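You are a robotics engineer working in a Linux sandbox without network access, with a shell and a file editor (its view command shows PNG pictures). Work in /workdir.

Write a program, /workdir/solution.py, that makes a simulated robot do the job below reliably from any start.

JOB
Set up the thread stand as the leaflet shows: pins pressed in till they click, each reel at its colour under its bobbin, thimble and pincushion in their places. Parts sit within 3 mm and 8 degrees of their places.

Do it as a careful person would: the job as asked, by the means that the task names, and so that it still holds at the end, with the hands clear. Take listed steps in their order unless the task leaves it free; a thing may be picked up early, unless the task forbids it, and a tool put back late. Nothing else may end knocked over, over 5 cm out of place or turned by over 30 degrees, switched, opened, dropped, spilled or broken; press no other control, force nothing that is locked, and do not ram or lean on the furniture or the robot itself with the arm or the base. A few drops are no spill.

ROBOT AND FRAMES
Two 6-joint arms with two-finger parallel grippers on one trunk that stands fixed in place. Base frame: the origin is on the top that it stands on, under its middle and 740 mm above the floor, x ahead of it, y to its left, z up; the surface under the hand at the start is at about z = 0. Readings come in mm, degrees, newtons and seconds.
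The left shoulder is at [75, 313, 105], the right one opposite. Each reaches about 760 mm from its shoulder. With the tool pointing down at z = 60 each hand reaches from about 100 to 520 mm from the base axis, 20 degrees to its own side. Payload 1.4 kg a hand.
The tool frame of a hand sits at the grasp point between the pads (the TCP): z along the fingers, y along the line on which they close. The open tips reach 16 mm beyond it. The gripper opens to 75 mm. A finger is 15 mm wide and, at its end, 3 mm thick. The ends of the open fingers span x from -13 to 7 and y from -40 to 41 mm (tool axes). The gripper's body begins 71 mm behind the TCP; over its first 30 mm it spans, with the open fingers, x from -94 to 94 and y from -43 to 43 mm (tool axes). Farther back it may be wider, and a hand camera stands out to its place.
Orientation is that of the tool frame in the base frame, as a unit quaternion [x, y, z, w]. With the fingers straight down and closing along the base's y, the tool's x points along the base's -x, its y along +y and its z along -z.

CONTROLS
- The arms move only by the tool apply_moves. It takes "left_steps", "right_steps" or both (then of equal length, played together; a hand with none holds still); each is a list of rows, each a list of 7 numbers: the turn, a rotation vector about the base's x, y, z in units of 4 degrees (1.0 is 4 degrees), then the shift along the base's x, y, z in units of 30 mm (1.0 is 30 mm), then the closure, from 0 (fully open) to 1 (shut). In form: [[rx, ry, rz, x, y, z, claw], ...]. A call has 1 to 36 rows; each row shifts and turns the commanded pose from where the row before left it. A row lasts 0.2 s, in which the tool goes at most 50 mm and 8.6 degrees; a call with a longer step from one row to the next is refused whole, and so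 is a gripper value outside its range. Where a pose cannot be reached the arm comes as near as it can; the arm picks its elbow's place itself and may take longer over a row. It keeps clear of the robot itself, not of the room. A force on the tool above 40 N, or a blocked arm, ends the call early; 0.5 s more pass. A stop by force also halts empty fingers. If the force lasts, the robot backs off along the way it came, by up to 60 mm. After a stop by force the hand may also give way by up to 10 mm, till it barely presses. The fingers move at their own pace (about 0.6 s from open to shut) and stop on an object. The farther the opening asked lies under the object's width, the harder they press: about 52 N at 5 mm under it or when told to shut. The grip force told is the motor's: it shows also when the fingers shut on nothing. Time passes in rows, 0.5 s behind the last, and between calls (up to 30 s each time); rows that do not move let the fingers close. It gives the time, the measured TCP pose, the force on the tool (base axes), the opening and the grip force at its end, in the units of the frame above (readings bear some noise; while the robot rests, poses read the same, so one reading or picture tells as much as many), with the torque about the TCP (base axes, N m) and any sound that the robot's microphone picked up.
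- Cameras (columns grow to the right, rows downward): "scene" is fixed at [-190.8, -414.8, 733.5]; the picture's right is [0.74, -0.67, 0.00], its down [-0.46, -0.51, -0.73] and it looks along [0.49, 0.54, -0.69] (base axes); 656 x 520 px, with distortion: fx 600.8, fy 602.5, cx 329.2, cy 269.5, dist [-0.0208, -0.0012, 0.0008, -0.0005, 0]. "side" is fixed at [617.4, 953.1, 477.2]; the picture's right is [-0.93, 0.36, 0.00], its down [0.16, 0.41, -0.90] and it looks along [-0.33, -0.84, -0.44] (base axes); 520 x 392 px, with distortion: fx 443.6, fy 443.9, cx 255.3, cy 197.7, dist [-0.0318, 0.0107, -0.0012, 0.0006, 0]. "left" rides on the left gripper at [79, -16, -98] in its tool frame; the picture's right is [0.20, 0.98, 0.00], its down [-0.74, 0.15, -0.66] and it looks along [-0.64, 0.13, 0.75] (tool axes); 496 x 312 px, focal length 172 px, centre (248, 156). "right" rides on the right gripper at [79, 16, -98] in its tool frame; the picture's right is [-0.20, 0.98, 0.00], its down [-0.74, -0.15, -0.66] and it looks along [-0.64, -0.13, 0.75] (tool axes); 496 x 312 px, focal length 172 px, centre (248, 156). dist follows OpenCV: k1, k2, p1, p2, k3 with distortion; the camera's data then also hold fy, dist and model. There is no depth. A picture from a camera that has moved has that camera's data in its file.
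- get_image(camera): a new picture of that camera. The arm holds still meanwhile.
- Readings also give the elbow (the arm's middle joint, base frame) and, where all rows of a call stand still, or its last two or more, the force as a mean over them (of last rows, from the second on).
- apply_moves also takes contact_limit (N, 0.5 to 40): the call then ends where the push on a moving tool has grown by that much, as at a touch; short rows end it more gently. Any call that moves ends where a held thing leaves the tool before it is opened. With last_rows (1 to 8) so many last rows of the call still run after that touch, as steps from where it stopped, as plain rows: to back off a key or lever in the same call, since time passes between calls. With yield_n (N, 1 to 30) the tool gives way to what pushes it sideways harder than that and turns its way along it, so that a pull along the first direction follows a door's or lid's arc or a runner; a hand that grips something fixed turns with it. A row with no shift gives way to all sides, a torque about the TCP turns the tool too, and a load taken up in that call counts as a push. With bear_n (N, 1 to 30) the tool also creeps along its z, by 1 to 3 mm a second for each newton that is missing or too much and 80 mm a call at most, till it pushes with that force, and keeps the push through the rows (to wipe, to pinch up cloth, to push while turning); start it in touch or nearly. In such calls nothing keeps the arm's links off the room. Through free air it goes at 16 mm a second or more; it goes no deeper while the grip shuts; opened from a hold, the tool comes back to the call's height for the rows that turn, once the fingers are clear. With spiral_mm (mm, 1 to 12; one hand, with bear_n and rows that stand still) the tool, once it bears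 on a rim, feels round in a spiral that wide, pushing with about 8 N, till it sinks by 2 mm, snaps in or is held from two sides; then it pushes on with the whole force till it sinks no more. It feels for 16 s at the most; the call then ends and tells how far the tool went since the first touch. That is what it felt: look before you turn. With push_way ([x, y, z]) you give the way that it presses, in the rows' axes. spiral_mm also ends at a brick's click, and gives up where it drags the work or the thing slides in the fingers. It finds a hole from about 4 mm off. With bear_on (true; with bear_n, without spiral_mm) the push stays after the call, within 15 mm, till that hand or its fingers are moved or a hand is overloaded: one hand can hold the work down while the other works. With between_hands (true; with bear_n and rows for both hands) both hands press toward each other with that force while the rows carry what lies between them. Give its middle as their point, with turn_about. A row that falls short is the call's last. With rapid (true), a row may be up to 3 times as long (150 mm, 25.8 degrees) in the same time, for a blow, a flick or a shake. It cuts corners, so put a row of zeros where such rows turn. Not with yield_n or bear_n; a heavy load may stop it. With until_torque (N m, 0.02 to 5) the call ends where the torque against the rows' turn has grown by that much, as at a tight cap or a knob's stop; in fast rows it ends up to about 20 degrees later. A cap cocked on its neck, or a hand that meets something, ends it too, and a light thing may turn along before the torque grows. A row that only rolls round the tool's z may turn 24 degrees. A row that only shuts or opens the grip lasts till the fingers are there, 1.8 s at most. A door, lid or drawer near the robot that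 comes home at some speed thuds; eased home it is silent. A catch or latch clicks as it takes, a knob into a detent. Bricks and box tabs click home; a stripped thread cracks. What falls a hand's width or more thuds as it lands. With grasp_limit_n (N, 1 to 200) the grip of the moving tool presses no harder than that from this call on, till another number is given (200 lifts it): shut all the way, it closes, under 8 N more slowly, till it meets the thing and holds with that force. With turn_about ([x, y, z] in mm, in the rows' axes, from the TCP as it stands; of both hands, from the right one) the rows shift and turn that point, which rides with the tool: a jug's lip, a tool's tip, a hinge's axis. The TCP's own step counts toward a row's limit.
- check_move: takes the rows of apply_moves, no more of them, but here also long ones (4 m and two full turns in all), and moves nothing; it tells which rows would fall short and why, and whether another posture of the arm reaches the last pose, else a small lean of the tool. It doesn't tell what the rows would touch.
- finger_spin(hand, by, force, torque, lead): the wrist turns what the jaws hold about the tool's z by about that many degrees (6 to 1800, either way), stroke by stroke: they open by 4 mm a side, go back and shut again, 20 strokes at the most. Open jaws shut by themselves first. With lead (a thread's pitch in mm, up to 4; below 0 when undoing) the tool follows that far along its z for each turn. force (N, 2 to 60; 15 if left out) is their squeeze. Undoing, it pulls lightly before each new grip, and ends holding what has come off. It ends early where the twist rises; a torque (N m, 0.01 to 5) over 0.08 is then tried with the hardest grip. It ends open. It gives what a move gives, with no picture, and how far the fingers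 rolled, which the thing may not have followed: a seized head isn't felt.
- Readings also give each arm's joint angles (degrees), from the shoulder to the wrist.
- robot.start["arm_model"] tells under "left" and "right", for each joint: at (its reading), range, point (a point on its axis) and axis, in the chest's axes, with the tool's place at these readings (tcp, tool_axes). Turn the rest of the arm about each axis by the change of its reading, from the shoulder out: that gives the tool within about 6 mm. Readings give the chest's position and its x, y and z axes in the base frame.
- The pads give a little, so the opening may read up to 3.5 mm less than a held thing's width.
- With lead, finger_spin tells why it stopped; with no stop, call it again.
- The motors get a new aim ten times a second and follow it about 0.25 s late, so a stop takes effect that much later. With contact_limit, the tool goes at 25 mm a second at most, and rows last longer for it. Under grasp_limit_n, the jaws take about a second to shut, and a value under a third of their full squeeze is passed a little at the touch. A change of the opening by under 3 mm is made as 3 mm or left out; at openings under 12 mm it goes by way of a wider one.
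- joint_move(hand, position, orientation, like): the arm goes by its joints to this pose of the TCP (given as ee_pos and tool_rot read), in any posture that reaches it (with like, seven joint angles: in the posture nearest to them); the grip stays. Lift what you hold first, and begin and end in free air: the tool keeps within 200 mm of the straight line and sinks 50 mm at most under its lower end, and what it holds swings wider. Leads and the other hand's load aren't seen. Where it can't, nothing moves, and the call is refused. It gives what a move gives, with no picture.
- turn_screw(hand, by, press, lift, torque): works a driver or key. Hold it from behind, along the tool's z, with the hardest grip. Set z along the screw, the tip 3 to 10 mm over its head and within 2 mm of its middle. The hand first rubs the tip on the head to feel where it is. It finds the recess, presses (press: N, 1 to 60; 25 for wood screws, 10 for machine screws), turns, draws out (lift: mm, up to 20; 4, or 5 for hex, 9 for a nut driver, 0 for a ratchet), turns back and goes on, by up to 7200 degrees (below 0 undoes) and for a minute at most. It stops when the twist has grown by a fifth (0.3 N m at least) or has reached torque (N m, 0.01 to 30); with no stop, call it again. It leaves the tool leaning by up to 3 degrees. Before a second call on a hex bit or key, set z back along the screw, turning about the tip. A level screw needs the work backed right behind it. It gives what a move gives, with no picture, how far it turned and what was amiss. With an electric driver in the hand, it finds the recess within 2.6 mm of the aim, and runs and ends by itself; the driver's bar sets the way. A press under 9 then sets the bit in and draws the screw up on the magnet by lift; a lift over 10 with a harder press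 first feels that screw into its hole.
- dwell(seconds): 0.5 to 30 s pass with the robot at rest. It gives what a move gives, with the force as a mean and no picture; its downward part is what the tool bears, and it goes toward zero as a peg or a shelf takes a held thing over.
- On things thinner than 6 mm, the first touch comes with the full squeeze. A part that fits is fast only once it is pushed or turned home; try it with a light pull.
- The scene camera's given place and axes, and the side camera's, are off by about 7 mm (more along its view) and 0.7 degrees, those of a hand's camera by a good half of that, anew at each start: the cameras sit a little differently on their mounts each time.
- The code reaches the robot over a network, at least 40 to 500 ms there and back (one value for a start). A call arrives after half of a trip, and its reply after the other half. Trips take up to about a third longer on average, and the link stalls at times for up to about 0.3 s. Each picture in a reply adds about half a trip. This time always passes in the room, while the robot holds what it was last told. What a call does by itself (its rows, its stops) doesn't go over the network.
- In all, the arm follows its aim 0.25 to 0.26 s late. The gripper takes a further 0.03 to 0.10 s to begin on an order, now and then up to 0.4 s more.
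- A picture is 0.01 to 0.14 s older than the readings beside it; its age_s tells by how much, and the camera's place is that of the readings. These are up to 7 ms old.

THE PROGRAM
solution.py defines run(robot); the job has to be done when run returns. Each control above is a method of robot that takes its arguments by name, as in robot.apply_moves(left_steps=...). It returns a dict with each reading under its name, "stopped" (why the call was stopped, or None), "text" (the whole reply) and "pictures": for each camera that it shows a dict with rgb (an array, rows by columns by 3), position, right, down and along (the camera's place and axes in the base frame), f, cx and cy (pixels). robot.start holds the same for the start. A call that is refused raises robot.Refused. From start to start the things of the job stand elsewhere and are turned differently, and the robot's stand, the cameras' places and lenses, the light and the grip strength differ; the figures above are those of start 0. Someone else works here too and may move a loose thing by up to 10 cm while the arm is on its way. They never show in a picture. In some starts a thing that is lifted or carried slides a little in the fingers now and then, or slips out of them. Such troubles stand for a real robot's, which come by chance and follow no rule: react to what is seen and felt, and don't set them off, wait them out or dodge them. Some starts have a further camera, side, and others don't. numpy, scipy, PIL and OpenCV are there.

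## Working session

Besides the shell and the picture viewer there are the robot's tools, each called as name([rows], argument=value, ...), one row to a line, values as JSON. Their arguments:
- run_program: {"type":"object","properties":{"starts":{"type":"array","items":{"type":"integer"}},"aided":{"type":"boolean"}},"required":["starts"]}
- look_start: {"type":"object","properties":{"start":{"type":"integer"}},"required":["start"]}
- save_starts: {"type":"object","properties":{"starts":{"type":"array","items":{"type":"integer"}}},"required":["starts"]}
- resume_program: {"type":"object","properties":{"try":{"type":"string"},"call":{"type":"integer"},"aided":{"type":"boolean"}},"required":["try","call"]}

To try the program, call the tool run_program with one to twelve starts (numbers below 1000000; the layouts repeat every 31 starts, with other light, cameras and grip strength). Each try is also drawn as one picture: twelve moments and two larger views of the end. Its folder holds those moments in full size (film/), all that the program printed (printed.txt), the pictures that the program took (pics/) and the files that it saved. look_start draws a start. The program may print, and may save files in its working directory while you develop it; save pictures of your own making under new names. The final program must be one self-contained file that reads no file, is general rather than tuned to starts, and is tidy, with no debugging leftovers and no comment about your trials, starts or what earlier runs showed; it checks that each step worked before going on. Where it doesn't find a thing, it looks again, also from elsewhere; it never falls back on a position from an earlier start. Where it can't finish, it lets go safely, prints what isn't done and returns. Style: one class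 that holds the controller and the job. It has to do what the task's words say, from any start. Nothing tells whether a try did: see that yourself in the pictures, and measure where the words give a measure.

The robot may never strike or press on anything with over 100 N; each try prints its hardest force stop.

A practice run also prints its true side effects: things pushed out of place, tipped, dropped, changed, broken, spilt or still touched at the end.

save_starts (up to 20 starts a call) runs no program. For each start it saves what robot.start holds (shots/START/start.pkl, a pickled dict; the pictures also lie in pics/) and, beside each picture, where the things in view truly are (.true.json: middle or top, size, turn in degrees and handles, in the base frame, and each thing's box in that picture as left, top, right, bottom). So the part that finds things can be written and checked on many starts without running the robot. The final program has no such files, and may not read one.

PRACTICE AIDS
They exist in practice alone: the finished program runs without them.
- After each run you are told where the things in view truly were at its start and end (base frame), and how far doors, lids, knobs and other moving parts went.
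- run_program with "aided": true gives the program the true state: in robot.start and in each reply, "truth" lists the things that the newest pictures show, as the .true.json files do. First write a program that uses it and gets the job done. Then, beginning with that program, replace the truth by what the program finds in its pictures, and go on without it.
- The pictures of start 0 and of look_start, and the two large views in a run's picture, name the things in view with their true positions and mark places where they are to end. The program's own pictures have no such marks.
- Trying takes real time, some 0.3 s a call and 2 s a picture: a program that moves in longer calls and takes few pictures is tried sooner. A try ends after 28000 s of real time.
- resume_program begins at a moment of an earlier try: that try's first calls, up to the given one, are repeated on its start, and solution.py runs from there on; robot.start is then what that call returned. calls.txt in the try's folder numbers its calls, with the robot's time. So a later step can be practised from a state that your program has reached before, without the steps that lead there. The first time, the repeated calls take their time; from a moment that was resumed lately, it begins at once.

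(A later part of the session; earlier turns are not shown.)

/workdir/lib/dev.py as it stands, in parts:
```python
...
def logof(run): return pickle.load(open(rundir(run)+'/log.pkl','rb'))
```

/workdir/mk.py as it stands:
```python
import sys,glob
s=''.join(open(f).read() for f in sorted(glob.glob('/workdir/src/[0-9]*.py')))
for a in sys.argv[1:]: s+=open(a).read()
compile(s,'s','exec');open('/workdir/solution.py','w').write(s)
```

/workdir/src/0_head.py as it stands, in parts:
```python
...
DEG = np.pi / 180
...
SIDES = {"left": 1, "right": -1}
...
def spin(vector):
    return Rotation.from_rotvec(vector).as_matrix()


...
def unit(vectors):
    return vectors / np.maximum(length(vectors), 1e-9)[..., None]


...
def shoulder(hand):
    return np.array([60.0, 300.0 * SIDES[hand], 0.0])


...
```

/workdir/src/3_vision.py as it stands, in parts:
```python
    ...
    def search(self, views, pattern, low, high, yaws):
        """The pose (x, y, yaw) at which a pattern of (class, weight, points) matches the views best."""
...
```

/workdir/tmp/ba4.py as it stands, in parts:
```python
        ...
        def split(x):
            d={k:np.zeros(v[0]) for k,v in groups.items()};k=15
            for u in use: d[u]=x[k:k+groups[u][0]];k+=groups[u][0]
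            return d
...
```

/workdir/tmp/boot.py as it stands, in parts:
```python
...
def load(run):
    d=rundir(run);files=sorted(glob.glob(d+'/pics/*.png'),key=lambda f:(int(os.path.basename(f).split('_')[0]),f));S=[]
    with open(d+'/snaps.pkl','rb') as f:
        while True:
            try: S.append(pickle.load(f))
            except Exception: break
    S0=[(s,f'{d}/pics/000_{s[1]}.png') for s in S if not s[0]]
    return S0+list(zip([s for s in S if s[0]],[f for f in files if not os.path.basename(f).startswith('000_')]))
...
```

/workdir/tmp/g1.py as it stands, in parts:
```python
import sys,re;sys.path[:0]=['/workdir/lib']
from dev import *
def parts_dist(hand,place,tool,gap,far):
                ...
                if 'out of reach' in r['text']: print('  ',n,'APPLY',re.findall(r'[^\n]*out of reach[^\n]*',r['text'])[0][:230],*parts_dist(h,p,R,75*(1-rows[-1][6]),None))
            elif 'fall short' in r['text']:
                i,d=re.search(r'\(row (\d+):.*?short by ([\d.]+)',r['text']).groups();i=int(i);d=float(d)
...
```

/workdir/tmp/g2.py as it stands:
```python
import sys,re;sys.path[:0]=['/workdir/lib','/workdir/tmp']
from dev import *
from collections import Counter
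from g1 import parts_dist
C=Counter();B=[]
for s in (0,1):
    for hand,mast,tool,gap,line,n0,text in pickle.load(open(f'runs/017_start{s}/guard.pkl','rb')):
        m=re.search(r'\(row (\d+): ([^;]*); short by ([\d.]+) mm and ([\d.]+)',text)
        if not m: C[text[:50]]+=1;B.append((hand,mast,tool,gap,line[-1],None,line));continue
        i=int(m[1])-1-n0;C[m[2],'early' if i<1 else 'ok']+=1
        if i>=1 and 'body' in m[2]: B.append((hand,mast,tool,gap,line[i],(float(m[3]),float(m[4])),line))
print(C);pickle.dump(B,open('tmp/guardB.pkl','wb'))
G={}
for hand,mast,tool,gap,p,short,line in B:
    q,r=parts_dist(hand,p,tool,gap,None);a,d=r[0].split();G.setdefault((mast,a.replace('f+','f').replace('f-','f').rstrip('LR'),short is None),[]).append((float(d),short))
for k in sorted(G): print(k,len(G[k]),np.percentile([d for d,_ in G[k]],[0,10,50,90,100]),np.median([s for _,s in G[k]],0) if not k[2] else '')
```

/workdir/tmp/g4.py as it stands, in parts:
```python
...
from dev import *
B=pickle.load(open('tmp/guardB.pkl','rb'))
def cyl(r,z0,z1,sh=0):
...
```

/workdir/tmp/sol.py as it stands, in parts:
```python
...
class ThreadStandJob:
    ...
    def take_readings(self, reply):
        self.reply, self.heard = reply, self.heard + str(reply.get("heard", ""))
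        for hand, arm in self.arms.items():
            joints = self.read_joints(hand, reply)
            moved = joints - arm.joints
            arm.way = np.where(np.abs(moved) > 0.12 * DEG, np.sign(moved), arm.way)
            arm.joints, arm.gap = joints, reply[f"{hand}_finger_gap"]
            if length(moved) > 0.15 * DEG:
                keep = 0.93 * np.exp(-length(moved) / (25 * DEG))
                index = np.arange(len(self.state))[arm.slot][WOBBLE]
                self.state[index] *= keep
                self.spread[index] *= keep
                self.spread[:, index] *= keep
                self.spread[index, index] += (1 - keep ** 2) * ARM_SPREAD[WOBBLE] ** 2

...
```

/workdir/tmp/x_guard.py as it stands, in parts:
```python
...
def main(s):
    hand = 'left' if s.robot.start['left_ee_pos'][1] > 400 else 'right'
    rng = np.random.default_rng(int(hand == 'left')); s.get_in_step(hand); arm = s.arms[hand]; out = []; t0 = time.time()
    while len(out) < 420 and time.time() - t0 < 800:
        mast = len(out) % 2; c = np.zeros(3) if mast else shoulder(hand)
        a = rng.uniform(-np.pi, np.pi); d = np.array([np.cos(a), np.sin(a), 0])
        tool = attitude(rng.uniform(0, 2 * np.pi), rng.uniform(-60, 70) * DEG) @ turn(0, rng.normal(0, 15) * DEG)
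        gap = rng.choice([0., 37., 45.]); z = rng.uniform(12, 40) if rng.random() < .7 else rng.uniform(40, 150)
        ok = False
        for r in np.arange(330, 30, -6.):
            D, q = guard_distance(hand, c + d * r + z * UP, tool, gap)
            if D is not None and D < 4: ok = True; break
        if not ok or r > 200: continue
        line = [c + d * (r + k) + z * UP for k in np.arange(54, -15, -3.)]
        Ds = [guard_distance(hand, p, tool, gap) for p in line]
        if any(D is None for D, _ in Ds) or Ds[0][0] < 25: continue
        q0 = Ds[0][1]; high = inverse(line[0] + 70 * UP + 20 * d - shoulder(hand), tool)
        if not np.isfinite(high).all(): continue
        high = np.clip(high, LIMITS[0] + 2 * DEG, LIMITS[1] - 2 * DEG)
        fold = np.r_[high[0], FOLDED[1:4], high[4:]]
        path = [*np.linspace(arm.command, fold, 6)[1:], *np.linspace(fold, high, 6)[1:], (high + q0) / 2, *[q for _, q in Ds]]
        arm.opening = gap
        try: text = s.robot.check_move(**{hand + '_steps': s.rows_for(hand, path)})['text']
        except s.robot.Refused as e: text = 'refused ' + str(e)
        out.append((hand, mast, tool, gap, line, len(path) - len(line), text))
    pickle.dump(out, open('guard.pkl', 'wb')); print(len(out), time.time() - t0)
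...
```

View /workdir/tmp/a.png

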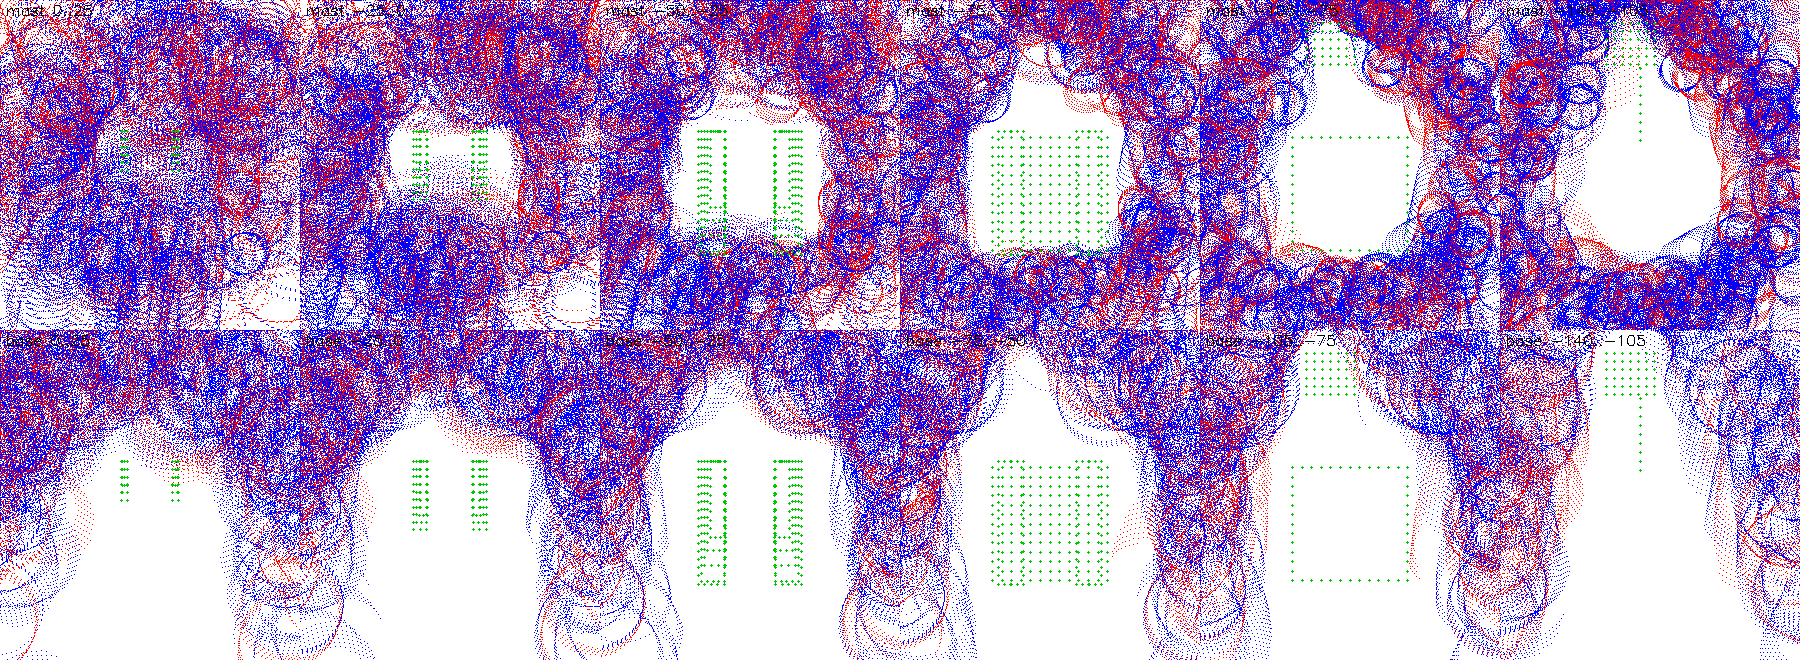

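```bash
cd /workdir && cat > tmp/g5.py <<'E'
import sys,re;sys.path[:0]=['/workdir/lib','/workdir/tmp']
from dev import *
from g1 import parts_dist
B=pickle.load(open('tmp/guardB.pkl','rb'))
G={}
for hand,mast,tool,gap,p,short,line in B:
    d=unit(line[0]-line[1])
    if short: p=p+d*short[0]
    q,r=parts_dist(hand,p,tool,75,None);a,d=r[0].split();G.setdefault((mast,a.replace('f+','f').replace('f-','f').rstrip('LR'),short is None),[]).append((float(d),short))
for k in sorted(G): print(k,len(G[k]),np.percentile([d for d,_ in G[k]],[0,10,50,90,100]),np.median([s for _,s in G[k]],0) if not k[2] else '')
for run in ('016_31','016_51','016_40','016_48'):
    log,st=logof(run);print(run,[(n,[r.get(h+'_finger_gap') for h in SIDES if h+'_steps' in k] or last) for (n,name,k,r),last in zip(log[1:],[(l[3].get('left_finger_gap'),l[3].get('right_finger_gap')) for l in log]) if name=='check_move' and 'fall short' in r['text']][:12])
E
python tmp/g5.py
```

```text
(0, 'ball11/upper0', False) 1 [11. 11. 11. 11. 11.] [5. 0.]
(0, 'ball12/upper0', False) 1 [24. 24. 24. 24. 24.] [3. 0.]
(0, 'ball13/upper0', False) 12 [-7.  -4.6  3.  11.  17. ] [5. 0.]
(0, 'ball13/upper0', True) 2 [-15.  -14.6 -13.  -11.4 -11. ] 
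(0, 'body/plate', False) 1 [-0. -0. -0. -0. -0.] [4. 0.]
(0, 'body/upper0', False) 14 [-7.  -6.4  2.  32.1 35. ] [4. 0.]
(0, 'body/upper0', True) 4 [-9.  -9.  -8.5 -5.2 -4. ] 
(0, 'cam/upper0', False) 64 [-23.  -15.   -4.   12.7  32. ] [5. 0.]
(0, 'cam/upper0', True) 24 [-23.  -15.7  -8.   -3.3  -1. ] 
(0, 'cam/upper1', False) 27 [-17.  -14.4  -7.    0.4  19. ] [4. 0.]
(0, 'cam/upper1', True) 2 [-13.  -12.3  -9.5  -6.7  -6. ] 
(0, 'cam/upper2', False) 16 [-14.  -12.   -1.5  13.5  23. ] [5. 0.]
(0, 'f/col', False) 9 [-4.  -4.   0.   4.8  8. ] [5. 0.]
(0, 'f/plate', False) 92 [-2.  -1.   9.  24.9 37. ] [4.5 0. ]
(0, 'f/plate', True) 5 [-2.  -2.  -1.   3.8  7. ] 
(0, 'f/upper0', False) 139 [-7.  -5.  -1.  15.2 36. ] [4. 0.]
(0, 'f/upper0', True) 1 [-6. -6. -6. -6. -6.] 
(1, 'ball10/tube', False) 13 [-1.   0.2  2.   3.8  4. ] [4. 0.]
(1, 'ball11/tube', False) 3 [-6.  -4.4  2.  10.8 13. ] [4. 0.]
(1, 'ball11/tube', True) 12 [-14.  -13.9 -10.   -8.   -3. ] 
(1, 'ball12/tube', False) 9 [-5.  -3.4  3.  13.6 16. ] [4. 0.]
(1, 'ball12/tube', True) 2 [-11.  -10.6  -9.   -7.4  -7. ] 
(1, 'ball13/neck', False) 1 [1. 1. 1. 1. 1.] [3. 0.]
(1, 'ball13/neck', True) 2 [-6.  -5.8 -5.  -4.2 -4. ] 
(1, 'ball13/tube', False) 3 [-1.  -0.2  3.  24.6 30. ] [5. 0.]
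(1, 'ball9/tube', False) 2 [-1.  -0.7  0.5  1.7  2. ] [3.5 0. ]
(1, 'ball9/tube', True) 4 [-7.  -6.4 -5.  -2.9 -2. ] 
(1, 'body/cap', False) 2 [4. 4. 4. 4. 4.] [4. 0.]
(1, 'body/foot', False) 4 [-2.  -1.1  6.5 26.  32. ] [5.5 0. ]
(1, 'body/neck', False) 3 [-2.  -1.4  1.  21.  26. ] [4. 0.]
(1, 'body/tube', False) 4 [ 0.   0.6  5.  17.8 22. ] [4.5 0. ]
(1, 'body/tube', True) 8 [-11.   -9.6  -5.5  -2.1   0. ] 
(1, 'cam/cap', True) 3 [-4.  -3.4 -1.  -1.  -1. ] 
(1, 'cam/foot', False) 4 [-5.  -4.1 -2.  -1.3 -1. ] [4.5 0. ]
(1, 'cam/foot', True) 7 [-9.  -9.  -5.  -0.8  1. ] 
(1, 'cam/neck', False) 3 [-5.  -4.   0.   3.2  4. ] [5. 0.]
(1, 'cam/neck', True) 14 [-10.   -9.4  -3.    0.    2. ] 
(1, 'cam/plate', False) 1 [6. 6. 6. 6. 6.] [5. 0.]
(1, 'cam/tube', False) 13 [-4.  -3.   2.   4.8  9. ] [5. 0.]
(1, 'cam/tube', True) 19 [-11.  -10.2  -6.   -1.    1. ] 
(1, 'f/cap', False) 32 [-8.  -6.8 -1.   3.   4. ] [4. 0.]
(1, 'f/cap', True) 3 [-8.  -7.8 -7.  -2.2 -1. ] 
(1, 'f/foot', False) 98 [-12.  -2.   3.   5.   9.] [5. 0.]
(1, 'f/foot', True) 13 [-8.  -6.6 -3.   2.   3. ] 
(1, 'f/neck', False) 36 [-8.  -5.5 -2.5 -0.   3. ] [4. 0.]
(1, 'f/neck', True) 10 [-6.  -4.2  0.   5.2  7. ] 
(1, 'f/plate', False) 2 [-2.   1.6 16.  30.4 34. ] [4. 0.]
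(1, 'f/tube', False) 40 [-13.  -9.   0.   6.  20.] [4.5 0. ]
(1, 'f/tube', True) 8 [-13.  -10.9  -8.   -1.1   1. ] 
016_31 [(408, [None]), (409, [None]), (410, [None]), (411, [None]), (412, [None]), (413, [None]), (414, [None]), (415, [None]), (600, [None])]
016_51 [(522, [None]), (523, [None])]
016_40 [(431, [None]), (432, [None]), (433, [None]), (434, [None]), (435, [None]), (436, [None]), (437, [None]), (438, [None])]
016_48 [(432, [None]), (433, [None]), (434, [None]), (435, [None]), (436, [None]), (437, [None]), (438, [None]), (439, [None])]
```

```bash
cd /workdir && cat > tmp/g6.py <<'E'
import sys,re;sys.path[:0]=['/workdir/lib','/workdir/tmp']
from dev import *
from g1 import parts_dist
B=pickle.load(open('tmp/guardB.pkl','rb'))
rows=[]
for hand,mast,tool,gap,p,short,line in B:
    if mast or not short: continue
    d=unit(line[0]-line[1]);p=p+d*short[0]
    q,r=parts_dist(hand,p,tool,75,None);a,dd=r[0].split()
    if float(dd)>10: rows.append((float(dd),hand,q,(p-shoulder(hand)).round(),tool[:,2].round(2),r[:3]))
rows.sort(key=lambda r:(r[1],r[2][0]))
for r in rows: print(*r)
E
python tmp/g6.py
```

```text
11.0 left [-122.   27.   43.  -15.  -23.   13.] [-102.  -22.   40.] [ 0.06  0.85 -0.52] ['f+/plateL 11', 'ball11/tube 12', 'f+/upper0 15']
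32.0 left [-113.  -42.   63.  -50.  -59.  -61.] [-179. -107.   93.] [-0.89  0.11 -0.45] ['cam/upper0 32', 'cam/plateL 41', 'body/upper0 50']
20.0 left [-87.  16.  37. -16.  10. -56.] [  72. -125.   27.] [ 0.14  0.6  -0.79] ['f-/plateL 20', 'ball13/neck 27', 'ball12/tube 34']
16.0 left [-85.  -1.  45. -24.   6. -71.] [  70. -136.   26.] [ 0.08  0.34 -0.94] ['f-/plateL 16', 'f+/foot 34', 'f-/upper0 37']
11.0 left [-82.  29.  37. -12.  24. -22.] [ 96. -92.  40.] [ 0.3   0.78 -0.55] ['f-/plateL 11', 'ball12/neck 12', 'ball12/cap 25']
22.0 left [-81. -37.  67. -54.  14. -47.] [  95. -158.   27.] [ 0.29 -0.36 -0.88] ['cam/upper0 22', 'f-/plateL 31', 'body/upper0 37']
17.0 left [-78.  13.  46. -16.  33. -30.] [126. -70.  63.] [ 0.42  0.67 -0.62] ['f-/upper0 17', 'f-/plateL 19', 'body/upper0 34']
11.0 left [-72.  26.  36. -14.  15. -24.] [ 89. -82.  32.] [ 0.03  0.76 -0.64] ['f-/plateL 11', 'cam/upper2 25', 'cam/upper3 31']
23.0 left [ -67.  -16.   62.  -42.   25. -110.] [ 163. -104.   16.] [ 0.37  0.23 -0.9 ] ['body/upper0 23', 'f-/upper0 26', 'f-/plateL 31']
30.0 left [-66. -34.  64. -43.  18. -72.] [ 143. -101.   35.] [ 0.36 -0.07 -0.93] ['body/upper0 30', 'f-/upper0 32', 'f-/plateL 33']
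23.0 left [-63.  20.  31.  -7. -10.   7.] [  24. -120.   59.] [-0.47  0.52 -0.71] ['cam/upper2 23', 'cam/upper3 27', 'f+/plateL 34']
13.0 left [-57.   6.  37. -14.   1.  12.] [ 55. -96.  55.] [-0.25  0.42 -0.87] ['cam/upper2 13', 'cam/upper1 15', 'cam/upper3 29']
19.0 left [-44.  -3.  45. -20.   6.  77.] [  72. -106.   26.] [-0.2   0.34 -0.92] ['f+/upper0 19', 'f+/plateL 22', 'body/upper0 37']
14.0 left [ -41.  -26.   58.  -30.  -21. -104.] [  99. -113.   20.] [-0.25 -0.26 -0.93] ['f-/upper0 14', 'f-/plateL 22', 'body/upper0 24']
16.0 left [-38. -13.  58. -36. -24.  77.] [  38. -165.   25.] [-0.37 -0.22 -0.9 ] ['f+/plateL 16', 'f+/upper0 31', 'body/upper0 37']
14.0 left [-34.  32.  32.  -8.  -4.   6.] [ 72. -67.  38.] [-0.73  0.41 -0.55] ['cam/upper2 14', 'f-/plateL 15', 'cam/upper3 22']
14.0 left [-28. -25.  71. -52. -31.  98.] [  76. -178.   20.] [-0.15 -0.5  -0.85] ['f+/plateL 14', 'ball13/upper0 20', 'ball12/upper0 32']
17.0 left [-22. -22.  62. -39. -20.  69.] [  83. -136.   21.] [-0.14 -0.31 -0.94] ['f+/plateL 17', 'f+/upper0 26', 'body/upper0 27']
18.0 left [ 21.   6.  42. -14.  18.  51.] [84. 52. 39.] [-0.6   0.09 -0.79] ['f+/upper0 18', 'f+/colL 34', 'body/upper0 36']
15.0 left [ 41. -23.  58. -37.  25.  50.] [ 75. 118.  17.] [-0.25  0.35 -0.91] ['f+/plateL 15', 'f+/upper0 24', 'body/upper0 25']
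11.0 left [ 43. -35.  63. -35.  -4.  85.] [141.  55.  25.] [ 0.15  0.03 -0.99] ['f+/upper0 11', 'body/upper0 13', 'ball14/upper0 28']
11.0 left [ 45. -28.  60. -33.   7.  93.] [119.  83.  15.] [-0.07  0.1  -0.99] ['f+/upper0 11', 'body/upper0 19', 'f+/plateL 32']
12.0 left [ 47.  -9.  53. -29.  -7.  23.] [95. 44. 21.] [-0.08 -0.27 -0.96] ['cam/upper0 12', 'f+/plateL 15', 'f+/upper0 18']
12.0 left [ 49. -36.  60. -31.  28. 107.] [ 70. 143.  37.] [-0.28  0.39 -0.88] ['f+/upper0 12', 'body/upper0 19', 'f+/plateL 19']
16.0 left [ 59. -19.  54. -35.  14. -43.] [ 11. 153.  35.] [-0.21  0.12 -0.97] ['f-/plateL 16', 'f-/upper0 22', 'cam/upper0 29']
19.0 left [ 61.  -7.  59. -46.  29. -64.] [-28. 184.  14.] [-0.46  0.15 -0.87] ['f-/plateL 19', 'body/plateL 39', 'f-/upper0 55']
13.0 left [ 61.   9.  46. -22. -10.  38.] [94. 55. 23.] [-0.12 -0.56 -0.82] ['f+/upper0 13', 'f+/plateL 14', 'f+/colL 24']
14.0 left [ 62.  17.  38. -21.  19. -31.] [ -5. 151.  28.] [-0.54 -0.31 -0.78] ['f-/plateL 14', 'cam/upper2 49', 'f-/upper0 50']
14.0 left [ 64. -24.  53. -28. -13. -85.] [ 59. 138.  34.] [ 0.19 -0.11 -0.98] ['f-/plateL 14', 'f-/upper0 18', 'body/upper0 32']
33.0 left [ 64. -39.  66. -46.  13. -76.] [  3. 183.  37.] [-0.05  0.39 -0.92] ['body/upper0 33', 'f-/plateL 35', 'ball13/upper0 35']
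22.0 left [ 70. -24.  54. -36.   9.  39.] [ 51. 137.  29.] [-0.12  0.15 -0.98] ['f+/plateL 22', 'cam/upper0 30', 'f+/upper0 31']
25.0 left [ 72. -26.  56. -38.  -3. -68.] [ 21. 164.  29.] [ 0.09  0.12 -0.99] ['f-/plateL 25', 'f-/upper0 27', 'body/upper0 35']
21.0 left [ 72. -23.  58. -38. -14.  38.] [104. 104.  26.] [ 0.24 -0.02 -0.97] ['f+/upper0 21', 'f+/plateL 24', 'body/upper0 25']
31.0 left [ 76. -30.  65. -51.   4. -89.] [ -9. 195.  15.] [-0.    0.29 -0.96] ['f-/plateL 31', 'ball13/upper0 43', 'body/upper0 49']
36.0 left [ 77. -27.  60. -48.  18.  64.] [ 28. 179.  14.] [-0.25  0.3  -0.92] ['f+/plateL 36', 'body/upper0 45', 'f+/upper0 46']
13.0 left [ 79. -14.  54. -40. -12.  26.] [ 78. 130.  17.] [ 0.2  -0.04 -0.98] ['f+/plateL 13', 'cam/upper0 29', 'cam/upper1 40']
15.0 left [ 83.  16.  37.  -5. -22.   8.] [79. 85. 80.] [ 0.3  -0.72 -0.63] ['f+/upper0 15', 'cam/upper3 24', 'cam/upper2 27']
18.0 left [ 89. -17.  57. -39.  13. -61.] [-74. 147.  22.] [-0.23 -0.   -0.97] ['f-/plateL 18', 'f-/upper0 32', 'body/upper0 39']
13.0 left [ 91.   9.  46. -29.  23. -33.] [-91. 121.  22.] [-0.38 -0.41 -0.83] ['f-/plateL 13', 'f-/upper0 40', 'cam/upper0 42']
11.0 left [ 99. -48.  71. -47.  29.  60.] [-70. 141.  15.] [-0.53  0.28 -0.8 ] ['ball13/upper0 11', 'body/upper0 14', 'ball14/upper0 20']
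27.0 left [102. -21.  46. -25.  -3.  34.] [  3. 141.  62.] [ 0.05  0.01 -1.  ] ['f+/upper0 27', 'body/upper0 39', 'f+/plateL 40']
26.0 left [107. -22.  57. -56.  31.  26.] [-125.  170.   32.] [-0.58  0.13 -0.8 ] ['cam/upper0 26', 'cam/plateL 39', 'cam/colL 51']
19.0 left [108. -13.  45. -24. -13.  14.] [  6. 136.  60.] [ 0.25 -0.05 -0.97] ['cam/upper1 19', 'cam/upper0 22', 'cam/upper2 26']
17.0 left [109.   2.  73. -60.  55. -54.] [-176.   31.   19.] [-0.73 -0.41 -0.55] ['ball13/upper0 17', 'body/plateL 21', 'ball12/upper0 24']
20.0 left [110.  27.  45. -28. -41.  29.] [ 78. 154.  21.] [ 0.8  -0.26 -0.54] ['f+/plateL 20', 'body/plateL 38', 'f+/upper0 54']
11.0 left [119.  17.  56. -41. -54.  51.] [ 73. 184.  33.] [ 0.86  0.12 -0.5 ] ['f+/plateL 11', 'body/plateL 22', 'ball14/plateL 51']
19.0 left [121. -18.  55. -38. -22. -68.] [-59. 148.  14.] [ 0.32  0.21 -0.92] ['f-/plateL 19', 'f-/upper0 31', 'body/upper0 39']
24.0 left [124.  10.  59. -51. -51.  37.] [ 48. 189.  18.] [ 0.75  0.28 -0.61] ['f+/plateL 24', 'body/plateL 38', 'ball14/plateL 61']
22.0 left [125. -25.  62. -39.  10. -69.] [-134.   71.   15.] [-0.17 -0.06 -0.98] ['f-/upper0 22', 'body/upper0 24', 'f-/plateL 29']
36.0 left [126.   1.  38. -16. -12. -51.] [-78. 109.  49.] [ 0.38 -0.19 -0.9 ] ['f-/upper0 36', 'f-/plateL 45', 'cam/upper0 45']
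14.0 left [132.  31.  33. -14. -26.  28.] [-15. 153.  31.] [ 0.79 -0.23 -0.57] ['f+/plateL 14', 'f+/upper0 55', 'f+/upper1 67']
13.0 right [-141.   30.   31.   -8.   -0.   -2.] [-80. -65.  40.] [ 0.62  0.51 -0.59] ['cam/upper2 13', 'f+/plateR 19', 'cam/upper3 21']
11.0 right [-130.  -42.   73.  -54.    3. -113.] [ -84. -178.   12.] [-0.2  -0.32 -0.92] ['ball13/upper0 11', 'f-/plateR 20', 'ball12/upper0 22']
12.0 right [-122.  -25.   58.  -34.   -5.   69.] [-116.  -83.   23.] [-0.08  0.03 -1.  ] ['f+/upper0 12', 'body/upper0 21', 'f+/plateR 29']
22.0 right [-122.  -57.   70.  -67.   48.   31.] [ -12. -222.  105.] [ 0.33 -0.86 -0.39] ['cam/upper0 22', 'cam/plateR 41', 'ball13/upper0 43']
11.0 right [-121.   -5.   65.  -56.   44.  -69.] [  50. -197.   22.] [ 0.62 -0.31 -0.72] ['f-/plateR 11', 'body/plateR 22', 'ball13/upper0 49']
37.0 right [-113.  -14.   57.  -44.   21.  -57.] [  27. -179.   22.] [ 0.33 -0.16 -0.93] ['f-/plateR 37', 'f-/upper0 45', 'body/upper0 49']
18.0 right [-111.  -23.   55.  -32.   15.  101.] [ -57. -155.   24.] [ 0.25 -0.08 -0.97] ['f+/plateR 18', 'f+/upper0 26', 'body/upper0 39']
21.0 right [-110.  -12.   49.  -24.   34.   74.] [   8. -145.   35.] [ 0.58 -0.01 -0.81] ['f+/upper0 21', 'cam/upper0 29', 'f+/plateR 30']
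27.0 right [-109.   -1.   51.  -38.   28.  -41.] [  52. -167.   22.] [ 0.5   0.03 -0.86] ['f-/plateR 27', 'f-/upper0 48', 'body/upper0 56']
35.0 right [-103.  -13.   59.  -41.   43. -107.] [ 104. -196.   58.] [ 0.69 -0.07 -0.72] ['body/upper0 35', 'f-/upper0 37', 'f-/plateR 41']
11.0 right [-93.  -5.  79. -83. -63.  84.] [-175. -125.   37.] [-0.89 -0.02 -0.45] ['ball11/upper0 11', 'body/plateR 18', 'ball11/upper1 18']
21.0 right [-91.   5.  34.  -5. -11. -33.] [ -11. -106.   80.] [-0.18  0.55 -0.82] ['f-/upper0 21', 'cam/upper2 37', 'cam/upper1 44']
25.0 right [-88. -16.  48. -26.  -0. -78.] [  48. -146.   41.] [-0.01  0.12 -0.99] ['f-/plateR 25', 'f-/upper0 27', 'body/upper0 42']
17.0 right [-87. -10.  49. -24.  30.  94.] [  52. -143.   25.] [ 0.49  0.24 -0.84] ['f+/plateR 17', 'f+/upper0 28', 'body/upper0 42']
15.0 right [-86. -29.  54. -28.   4. 102.] [ -21. -165.   47.] [ 0.07 -0.05 -1.  ] ['f+/upper0 15', 'body/upper0 29', 'f+/plateR 33']
28.0 right [-81.   0.  45. -20.  11. -68.] [  90. -111.   37.] [ 0.11  0.44 -0.89] ['f-/upper0 28', 'f-/plateR 34', 'body/upper0 44']
16.0 right [-78.   3.  51. -29.  29. -53.] [132. -89.  33.] [ 0.39  0.46 -0.8 ] ['f-/plateR 16', 'f-/upper0 31', 'body/plateR 40']
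12.0 right [-76. -45.  66. -49.  -3.  46.] [   1. -176.   38.] [ 0.06 -0.48 -0.88] ['cam/upper0 12', 'body/upper0 27', 'cam/colR 36']
26.0 right [-75.  -0.  54. -38. -30.  56.] [ -76. -161.   21.] [-0.54  0.1  -0.84] ['f+/plateR 26', 'body/plateR 45', 'f+/upper0 47']
25.0 right [-75. -18.  53. -36.  -4.  62.] [  -9. -165.   28.] [-0.06 -0.03 -1.  ] ['f+/plateR 25', 'f+/upper0 32', 'body/upper0 44']
28.0 right [-72. -31.  63. -59.  17.  43.] [  82. -187.   21.] [ 0.41 -0.31 -0.85] ['cam/upper0 28', 'cam/plateR 33', 'cam/colR 48']
23.0 right [-69. -19.  55. -32.  38.  70.] [ 115. -101.   30.] [ 0.55  0.28 -0.78] ['cam/upper0 23', 'f+/upper0 23', 'body/upper0 29']
30.0 right [-68. -32.  63. -50.   4.  65.] [  39. -178.   17.] [ 0.18 -0.27 -0.95] ['f+/plateR 30', 'body/upper0 40', 'f+/upper0 44']
12.0 right [ -67.  -11.   49.  -23.  -13. -113.] [  62. -140.   20.] [-0.3   0.15 -0.94] ['f-/plateR 12', 'f-/upper0 20', 'body/upper0 35']
20.0 right [-66. -18.  56. -35.  -4.  92.] [  14. -167.   17.] [-0.08  0.02 -1.  ] ['f+/plateR 20', 'f+/upper0 30', 'body/upper0 41']
21.0 right [-60. -28.  58. -35. -38. -69.] [  10. -157.   36.] [-0.5  -0.37 -0.78] ['f-/upper0 21', 'body/upper0 22', 'f-/plateR 36']
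16.0 right [-54.   0.  46. -14. -21.  66.] [ -16. -142.   61.] [-0.58  0.19 -0.79] ['f+/upper0 16', 'body/upper0 33', 'f+/upper1 39']
13.0 right [-48.   1.  50. -24.  13. -15.] [ 92. -28.  26.] [-0.13  0.48 -0.87] ['cam/upper0 13', 'f-/plateR 14', 'cam/upper1 15']
24.0 right [-38. -49.  75. -72.  20.  31.] [ 190. -103.   33.] [ 0.75 -0.15 -0.65] ['ball12/upper0 24', 'cam/plateR 25', 'ball13/upper0 25']
12.0 right [-30. -30.  72. -53. -29. 104.] [  77. -181.   22.] [-0.1  -0.51 -0.85] ['f+/plateR 12', 'ball13/upper0 13', 'ball12/upper0 25']
28.0 right [-16.  32.  37. -10. -20.  30.] [  72. -101.   38.] [-0.86 -0.12 -0.5 ] ['f+/plateR 28', 'f+/upper0 30', 'f+/colR 39']
14.0 right [ 11.   3.  51. -23.  15. -71.] [ 81. 102.  22.] [-0.53  0.16 -0.83] ['f-/upper0 14', 'f-/plateR 17', 'body/upper0 29']
21.0 right [ 18.   7.  56. -29.  34. -73.] [ 58. 154.  28.] [-0.61  0.39 -0.69] ['f-/plateR 21', 'f-/upper0 25', 'f-/colR 25']
24.0 right [ 48. -23.  56. -31.  42.  89.] [ 38. 160.  38.] [-0.52  0.43 -0.74] ['f+/upper0 24', 'body/upper0 30', 'f+/plateR 38']
13.0 right [ 58. -37.  63. -36. -11.  94.] [144.  89.  38.] [ 0.25  0.04 -0.97] ['f+/upper0 13', 'body/upper0 15', 'ball14/upper0 31']
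20.0 right [ 63.  15.  42. -17. -10.  34.] [93. 63. 32.] [-0.12 -0.63 -0.76] ['f+/plateR 20', 'f+/upper0 20', 'f+/colR 28']
18.0 right [ 71. -16.  57. -35. -21.  52.] [127.  83.  29.] [ 0.31 -0.22 -0.93] ['f+/upper0 18', 'f+/plateR 25', 'body/upper0 26']
11.0 right [ 73.   0.  44. -13.   3. 102.] [ 68. 104.  29.] [-0.21 -0.48 -0.85] ['f+/upper0 11', 'body/upper0 32', 'f+/plateR 33']
22.0 right [ 75. -14.  52. -32.  -3.  88.] [ 92. 138.  19.] [ 0.02 -0.12 -0.99] ['f+/plateR 22', 'f+/upper0 35', 'body/upper0 48']
```

```bash
cd /workdir && cat > tmp/g7.py <<'E'
import sys,re;sys.path[:0]=['/workdir/lib','/workdir/tmp']
from dev import *
from g1 import parts_dist
for run in sys.argv[1:]:
    log,st=logof(run);cmd={};print(run);gaps={};cnt=0
    for n,name,k,r in log:
        if name=='joint_move': cmd[k['hand']]=[np.array(k['position']),Rotation.from_quat(k['orientation']).as_matrix()]
        for h in SIDES:
            if h+'_finger_gap' in r: gaps[h]=r[h+'_finger_gap']
            rows=k.get(h+'_steps')
            if rows is None: continue
            p,R=cmd[h];poses=[(p,R)]
            for row in np.array(rows): p=p+row[3:6]*30;R=spin(row[:3]*4*DEG)@R;poses.append((p,R))
            if name=='apply_moves': cmd[h]=[p,R]
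            m=re.search(r'\(row (\d+): ([^;]*); short by ([\d.]+)',r['text']) or re.search(r'row (\d+)(.*?)short by ([\d.]+)',r['text'])
            if m and cnt<6:
                cnt+=1;i=int(m[1]);print('  ',n,name[:5],h,gaps[h],i,len(rows),m[2][-20:],m[3],poses[i][0].round(),poses[i][1][:,2].round(1),parts_dist(h,*poses[i],gaps[h],None)[1][:3])
E
python tmp/g7.py 016_31 016_51 016_40 016_48 016_36; python tmp/g2.py | head -1
```

```text
016_31
   408 check left 41.6 19 20 eet the robot's body 12.0 [ 25. -69.  40.] [ 0.   0.1 -1. ] ['f-/foot 3', 'f-/cap 7', 'cam/tube 10']
   409 check left 41.6 21 22 eet the robot's body 17.0 [ 16. -71.  41.] [-0.2  0.1 -1. ] ['f+/foot -1', 'f+/cap 6', 'cam/tube 11']
   410 check left 41.6 19 20 eet the robot's body 12.0 [ 25. -69.  40.] [ 0.   0.1 -1. ] ['f-/foot 3', 'f-/cap 7', 'cam/tube 10']
   411 check left 41.6 21 22 eet the robot's body 17.0 [ 16. -71.  41.] [-0.2  0.1 -1. ] ['f+/foot -1', 'f+/cap 6', 'cam/tube 11']
   412 check left 41.6 23 24 eet the robot's body 10.0 [ 17. -75.  47.] [-0.6  0.  -0.8] ['f+/foot 0', 'f+/cap 4', 'f+/neck 14']
   413 check left 41.6 25 26 eet the robot's body 19.0 [ 23. -73.  40.] [-0.7 -0.1 -0.7] ['f-/foot -1', 'f-/cap 2', 'f-/neck 2']
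016_51
   522 check left 40.3 30 31 eet the robot's body 19.0 [-22. -59.  45.] [-0.1  0.2 -1. ] ['f+/foot -13', 'f+/cap -7', 'f+/neck 0']
   523 check left 40.3 28 29 eet the robot's body 9.0 [-25. -70.  54.] [-0.5  0.2 -0.8] ['f+/foot -1', 'f+/cap 2', 'f+/neck 3']
   538 apply right 19.4 29 36 eet the robot's body 6.0 [ 44. -88. 125.] [ 0.6  0.3 -0.8] ['body/tube 26', 'f+/tube 41', 'ball13/tube 47']
   540 apply right 19.4 5 36 eet the robot's body 3.0 [ 46. -83. 127.] [ 0.6  0.3 -0.8] ['body/tube 25', 'f+/tube 39', 'ball13/tube 40']
   542 apply right 19.4 12 36 eet the robot's body 3.0 [ 46. -72. 138.] [ 0.5  0.3 -0.8] ['body/tube 22', 'ball13/tube 32', 'f+/tube 36']
   544 apply right 19.4 1 36 eet the robot's body 6.0 [ 41. -85. 121.] [ 0.6  0.3 -0.8] ['body/tube 24', 'f+/tube 38', 'ball13/tube 45']
016_40
   431 check right 32.5 17 18 eet the robot's body 22.0 [ 112. -236.   53.] [-0.5 -0.1 -0.8] ['cam/upper2 6', 'cam/upper1 7', 'f-/upper0 11']
   432 check right 32.5 19 20 eet the robot's body 17.0 [ 111. -233.   55.] [-0.6  0.1 -0.8] ['f-/upper0 2', 'body/upper0 12', 'f-/colR 19']
   433 check right 32.5 18 19 eet the robot's body 23.0 [ 112. -237.   53.] [-0.5 -0.2 -0.8] ['cam/upper2 -2', 'cam/upper1 0', 'cam/upper3 15']
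   434 check right 32.5 22 23 eet the robot's body 20.0 [ 113. -232.   54.] [-0.6  0.2 -0.8] ['f-/upper0 -1', 'body/upper0 5', 'f-/colR 21']
   435 check right 32.5 16 17 eet the robot's body 22.0 [ 112. -237.   53.] [-0.5 -0.2 -0.8] ['cam/upper2 -1', 'cam/upper1 2', 'f-/upper0 14']
   436 check right 32.5 24 25 eet the robot's body 19.0 [ 112. -232.   55.] [-0.6  0.2 -0.8] ['f-/upper0 -2', 'body/upper0 4', 'f-/colR 21']
016_48
   432 check right 32.6 22 23 eet the robot's body 16.0 [ 125. -358.   51.] [ 0.1  0.6 -0.8] ['f-/upper0 5', 'body/upper0 13', 'f-/colR 22']
   433 check right 32.6 19 20 eet the robot's body 21.0 [ 121. -356.   52.] [-0.2  0.5 -0.8] ['cam/upper2 -2', 'cam/upper1 2', 'cam/upper3 15']
   434 check right 32.6 15 17 eet the robot's body 9.0 [ 117. -360.   78.] [-0.4  0.4 -0.8] ['cam/upper2 -11', 'cam/upper3 6', 'f+/upper0 7']
   435 check right 32.6 24 25 eet the robot's body 14.0 [ 128. -360.   54.] [ 0.3  0.6 -0.8] ['f-/upper0 -0', 'body/upper0 4', 'f-/colR 27']
   436 check right 32.6 18 19 eet the robot's body 20.0 [ 121. -356.   52.] [-0.2  0.5 -0.8] ['cam/upper2 -2', 'cam/upper1 2', 'cam/upper3 15']
   437 check right 32.6 27 28 eet the robot's body 25.0 [ 127. -360.   53.] [ 0.3  0.6 -0.8] ['f-/upper0 -5', 'body/upper0 -3', 'f-/colR 23']
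016_36
Counter({("the arm would meet the robot's body", 'ok'): 649, 'every row is in reach': 143, ("the arm would meet the robot's body", 'early'): 46, ('the arm would meet the other arm', 'early'): 2})
```

```bash
cd /workdir && sed -i 's/parts_dist(h,\*poses\[i\],gaps\[h\],None)\[1\]\[:3\]/parts_dist(h,*poses[i],75,None)[1][:3],parts_dist(h,*poses[i],75,None)[0]/' tmp/g7.py && python tmp/g7.py 016_31 016_51 016_40 016_48 | cut -c1-20,48-
```

```text
016_31
   408 check left 41dy 12.0 [ 25. -69.  40.] [ 0.   0.1 -1. ] ['f-/foot -3', 'f-/cap 3', 'cam/tube 10'] [-98.  39. -18. -16.   1. -15.]
   409 check left 41dy 17.0 [ 16. -71.  41.] [-0.2  0.1 -1. ] ['f+/foot -9', 'f+/cap -0', 'cam/tube 11'] [-87.  35.  -9. -19. -10.  57.]
   410 check left 41dy 12.0 [ 25. -69.  40.] [ 0.   0.1 -1. ] ['f-/foot -3', 'f-/cap 3', 'cam/tube 10'] [-98.  39. -18. -16.   1. -15.]
   411 check left 41dy 17.0 [ 16. -71.  41.] [-0.2  0.1 -1. ] ['f+/foot -9', 'f+/cap -0', 'cam/tube 11'] [-87.  35.  -9. -19. -10.  57.]
   412 check left 41dy 10.0 [ 17. -75.  47.] [-0.6  0.  -0.8] ['f+/foot -14', 'f+/cap -8', 'f+/neck 0'] [-76.  34.   3. -26. -36.  74.]
   413 check left 41dy 19.0 [ 23. -73.  40.] [-0.7 -0.1 -0.7] ['f-/foot -16', 'f-/neck -10', 'f-/cap -8'] [-82.  25.   9. -32. -47. -92.]
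016_51
   522 check left 40dy 19.0 [-22. -59.  45.] [-0.1  0.2 -1. ] ['f+/foot -15', 'f+/cap -7', 'f+/neck -7'] [-95.  38. -15. -13.  -6.  48.]
   523 check left 40dy 9.0 [-25. -70.  54.] [-0.5  0.2 -0.8] ['f+/neck -11', 'f+/foot -10', 'f+/cap -8'] [-85.  40. -11. -13. -31.  66.]
   538 apply right 1ody 6.0 [ 44. -88. 125.] [ 0.6  0.3 -0.8] ['f+/tube 13', 'f+/neck 24', 'body/tube 26'] [115. -14.  30. -19. -40. -61.]
   540 apply right 1dy 3.0 [ 46. -83. 127.] [ 0.6  0.3 -0.8] ['f+/tube 12', 'f+/neck 22', 'body/tube 25'] [114. -12.  28. -18. -39. -61.]
   542 apply right 1ody 3.0 [ 46. -72. 138.] [ 0.5  0.3 -0.8] ['f+/tube 9', 'f+/neck 21', 'body/tube 22'] [109. -10.  22. -17. -33. -53.]
   544 apply right 1dy 6.0 [ 41. -85. 121.] [ 0.6  0.3 -0.8] ['f+/tube 11', 'f+/neck 19', 'body/tube 24'] [116. -13.  30. -19. -41. -65.]
016_40
   431 check right 3ody 22.0 [ 112. -236.   53.] [-0.5 -0.1 -0.8] ['cam/upper2 6', 'cam/upper1 7', 'f-/upper0 9'] [ 29.   2.  45. -15.   8. -11.]
   432 check right 3ody 17.0 [ 111. -233.   55.] [-0.6  0.1 -0.8] ['f-/upper0 -7', 'f-/colR 1', 'body/upper0 12'] [ 15.   4.  47. -14.  13. -18.]
   433 check right 3ody 23.0 [ 112. -237.   53.] [-0.5 -0.2 -0.8] ['cam/upper2 -2', 'cam/upper1 0', 'cam/upper3 15'] [ 34.   3.  44. -14.   6.  -8.]
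   434 check right 3ody 20.0 [ 113. -232.   54.] [-0.6  0.2 -0.8] ['f-/upper0 -12', 'f-/colR 1', 'body/upper0 5'] [ 10.   3.  49. -15.  15. -20.]
   435 check right 3ody 22.0 [ 112. -237.   53.] [-0.5 -0.2 -0.8] ['cam/upper2 -1', 'cam/upper1 2', 'f-/upper0 14'] [ 33.   3.  44. -14.   6.  -9.]
   436 check right 3ody 19.0 [ 112. -232.   55.] [-0.6  0.2 -0.8] ['f-/upper0 -13', 'f-/colR 1', 'body/upper0 4'] [ 10.   3.  49. -15.  15. -20.]
016_48
   432 check right 3ody 16.0 [ 125. -358.   51.] [ 0.1  0.6 -0.8] ['f-/upper0 -3', 'f-/colR 5', 'body/upper0 13'] [-77.   2.  47. -16.  13. -18.]
   433 check right 3ody 21.0 [ 121. -356.   52.] [-0.2  0.5 -0.8] ['cam/upper2 -2', 'cam/upper1 2', 'cam/upper3 15'] [-60.   5.  44. -14.   6.  -8.]
   434 check right 3ody 9.0 [ 117. -360.   78.] [-0.4  0.4 -0.8] ['cam/upper2 -11', 'cam/upper3 6', 'f+/upper0 13'] [-42.   2.  39.  -7.  -1.   4.]
   435 check right 3ody 14.0 [ 128. -360.   54.] [ 0.3  0.6 -0.8] ['f-/upper0 -14', 'body/upper0 4', 'f-/colR 6'] [-87.   4.  49. -15.  17. -22.]
   436 check right 3ody 20.0 [ 121. -356.   52.] [-0.2  0.5 -0.8] ['cam/upper2 -2', 'cam/upper1 2', 'cam/upper3 15'] [-60.   5.  44. -14.   6.  -8.]
   437 check right 3ody 25.0 [ 127. -360.   53.] [ 0.3  0.6 -0.8] ['f-/upper0 -20', 'body/upper0 -3', 'f-/colR 5'] [-92.   2.  51. -16.  18. -25.]
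```

```bash
cd /workdir && sed -e 's/s.get_in_step(hand); arm = s.arms\[hand\]/s.get_in_step(hand); s.set_gap(hand, 0); arm = s.arms[hand]/' -e 's/len(out) < 420/len(out) < 80/' tmp/x_guard.py > tmp/x_guard2.py && python mk.py src/dev.py tmp/x_guard2.py
```

```text
(no output)
```

run_program(starts=[0])

```text
start 0: the program ran to its end; ended at 49 s after 82 calls; force stops 0; side effects: none; picture: runs/018_start0/film.png
truly, at the start (base frame, mm): thread stand middle [313.0, 216.0, 24.0], turned 174.0 degrees; red cotton reel middle [500.0, 475.0, 21.0], turned 40.0 degrees; red wound bobbin middle [24.0, -76.0, 6.0], turned -153.0 degrees; yellow cotton reel middle [248.0, 429.0, 21.0], turned 73.0 degrees; yellow wound bobbin middle [266.0, -85.0, 6.0], turned -110.0 degrees; green cotton reel middle [377.0, 500.0, 21.0], turned 87.0 degrees; green wound bobbin middle [225.0, 85.0, 6.0], turned -89.0 degrees; blue cotton reel middle [322.0, 370.0, 21.0], turned 65.0 degrees; blue wound bobbin middle [242.0, -42.0, 6.0], turned -119.0 degrees; purple cotton reel middle [411.0, 427.0, 21.0], turned 94.0 degrees; purple wound bobbin middle [88.0, 87.0, 6.0], turned 45.0 degrees; pink cotton reel middle [345.0, 582.0, 21.0], turned -160.0 degrees; pink wound bobbin middle [311.0, 87.0, 6.0], turned -68.0 degrees; steel thimble middle [145.0, 373.0, 11.0], turned -79.0 degrees; red pincushion middle [249.0, 493.0, 19.0], turned -66.0 degrees; brass reel pin middle [415.0, 26.0, 48.0], turned -106.0 degrees
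truly, at the end (base frame, mm): thread stand middle [313.0, 216.0, 24.0], turned 174.0 degrees; red cotton reel middle [500.0, 475.0, 21.0], turned 40.0 degrees; red wound bobbin middle [24.0, -76.0, 6.0], turned -153.0 degrees; yellow cotton reel middle [248.0, 429.0, 21.0], turned 73.0 degrees; yellow wound bobbin middle [266.0, -85.0, 6.0], turned -110.0 degrees; green cotton reel middle [377.0, 500.0, 21.0], turned 87.0 degrees; green wound bobbin middle [225.0, 85.0, 6.0], turned -89.0 degrees; blue cotton reel middle [322.0, 370.0, 21.0], turned 65.0 degrees; blue wound bobbin middle [242.0, -42.0, 6.0], turned -119.0 degrees; purple cotton reel middle [411.0, 427.0, 21.0], turned 94.0 degrees; purple wound bobbin middle [88.0, 87.0, 6.0], turned 45.0 degrees; pink cotton reel middle [345.0, 582.0, 21.0], turned -160.0 degrees; pink wound bobbin middle [311.0, 87.0, 6.0], turned -68.0 degrees; steel thimble middle [145.0, 373.0, 11.0], turned -79.0 degrees; red pincushion middle [249.0, 493.0, 19.0], turned -66.0 degrees; brass reel pin middle [415.0, 26.0, 48.0], turned -106.0 degrees
80 67.91220378875732
```

```bash
cd /workdir && cat > tmp/g8.py <<'E'
import pickle,re,numpy as np
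A=pickle.load(open('runs/017_start0/guard.pkl','rb'));B=pickle.load(open('runs/018_start0/guard.pkl','rb'))
f=lambda t:(lambda m:(int(m[1]),float(m[3])) if m else None)(re.search(r'\(row (\d+): ([^;]*); short by ([\d.]+)',t))
print([(f(a[-1]),f(b[-1])) for a,b in zip(A,B) if np.allclose(a[2],b[2])][:40])
E
python tmp/g8.py
```

```text
[((29, 5.0), (29, 5.0)), (None, None), ((19, 5.0), (31, 4.0)), ((30, 4.0), None), ((26, 5.0), (26, 5.0)), ((12, 4.0), None), ((30, 4.0), None), (None, None), ((23, 3.0), (34, 4.0)), ((26, 3.0), None), ((29, 6.0), (29, 6.0)), ((23, 4.0), None), ((32, 3.0), (32, 3.0)), (None, (32, 5.0)), ((21, 4.0), (32, 3.0)), ((31, 4.0), (30, 5.0)), ((27, 5.0), (33, 3.0)), ((9, 56.0), None), ((25, 5.0), None), ((31, 5.0), None), ((29, 3.0), None), ((32, 6.0), (34, 5.0)), ((18, 5.0), (26, 5.0)), ((27, 6.0), None), ((29, 5.0), None), (None, None), (None, None), ((9, 47.0), (9, 47.0)), ((23, 6.0), (29, 4.0)), ((22, 4.0), (24, 5.0)), ((32, 4.0), (32, 4.0)), ((23, 3.0), None), ((28, 4.0), (34, 5.0)), ((7, 59.0), (7, 26.0)), ((21, 5.0), None), ((21, 4.0), (33, 5.0)), ((15, 4.0), (28, 3.0)), ((11, 10.0), None), (None, None), ((34, 5.0), (34, 5.0))]
```

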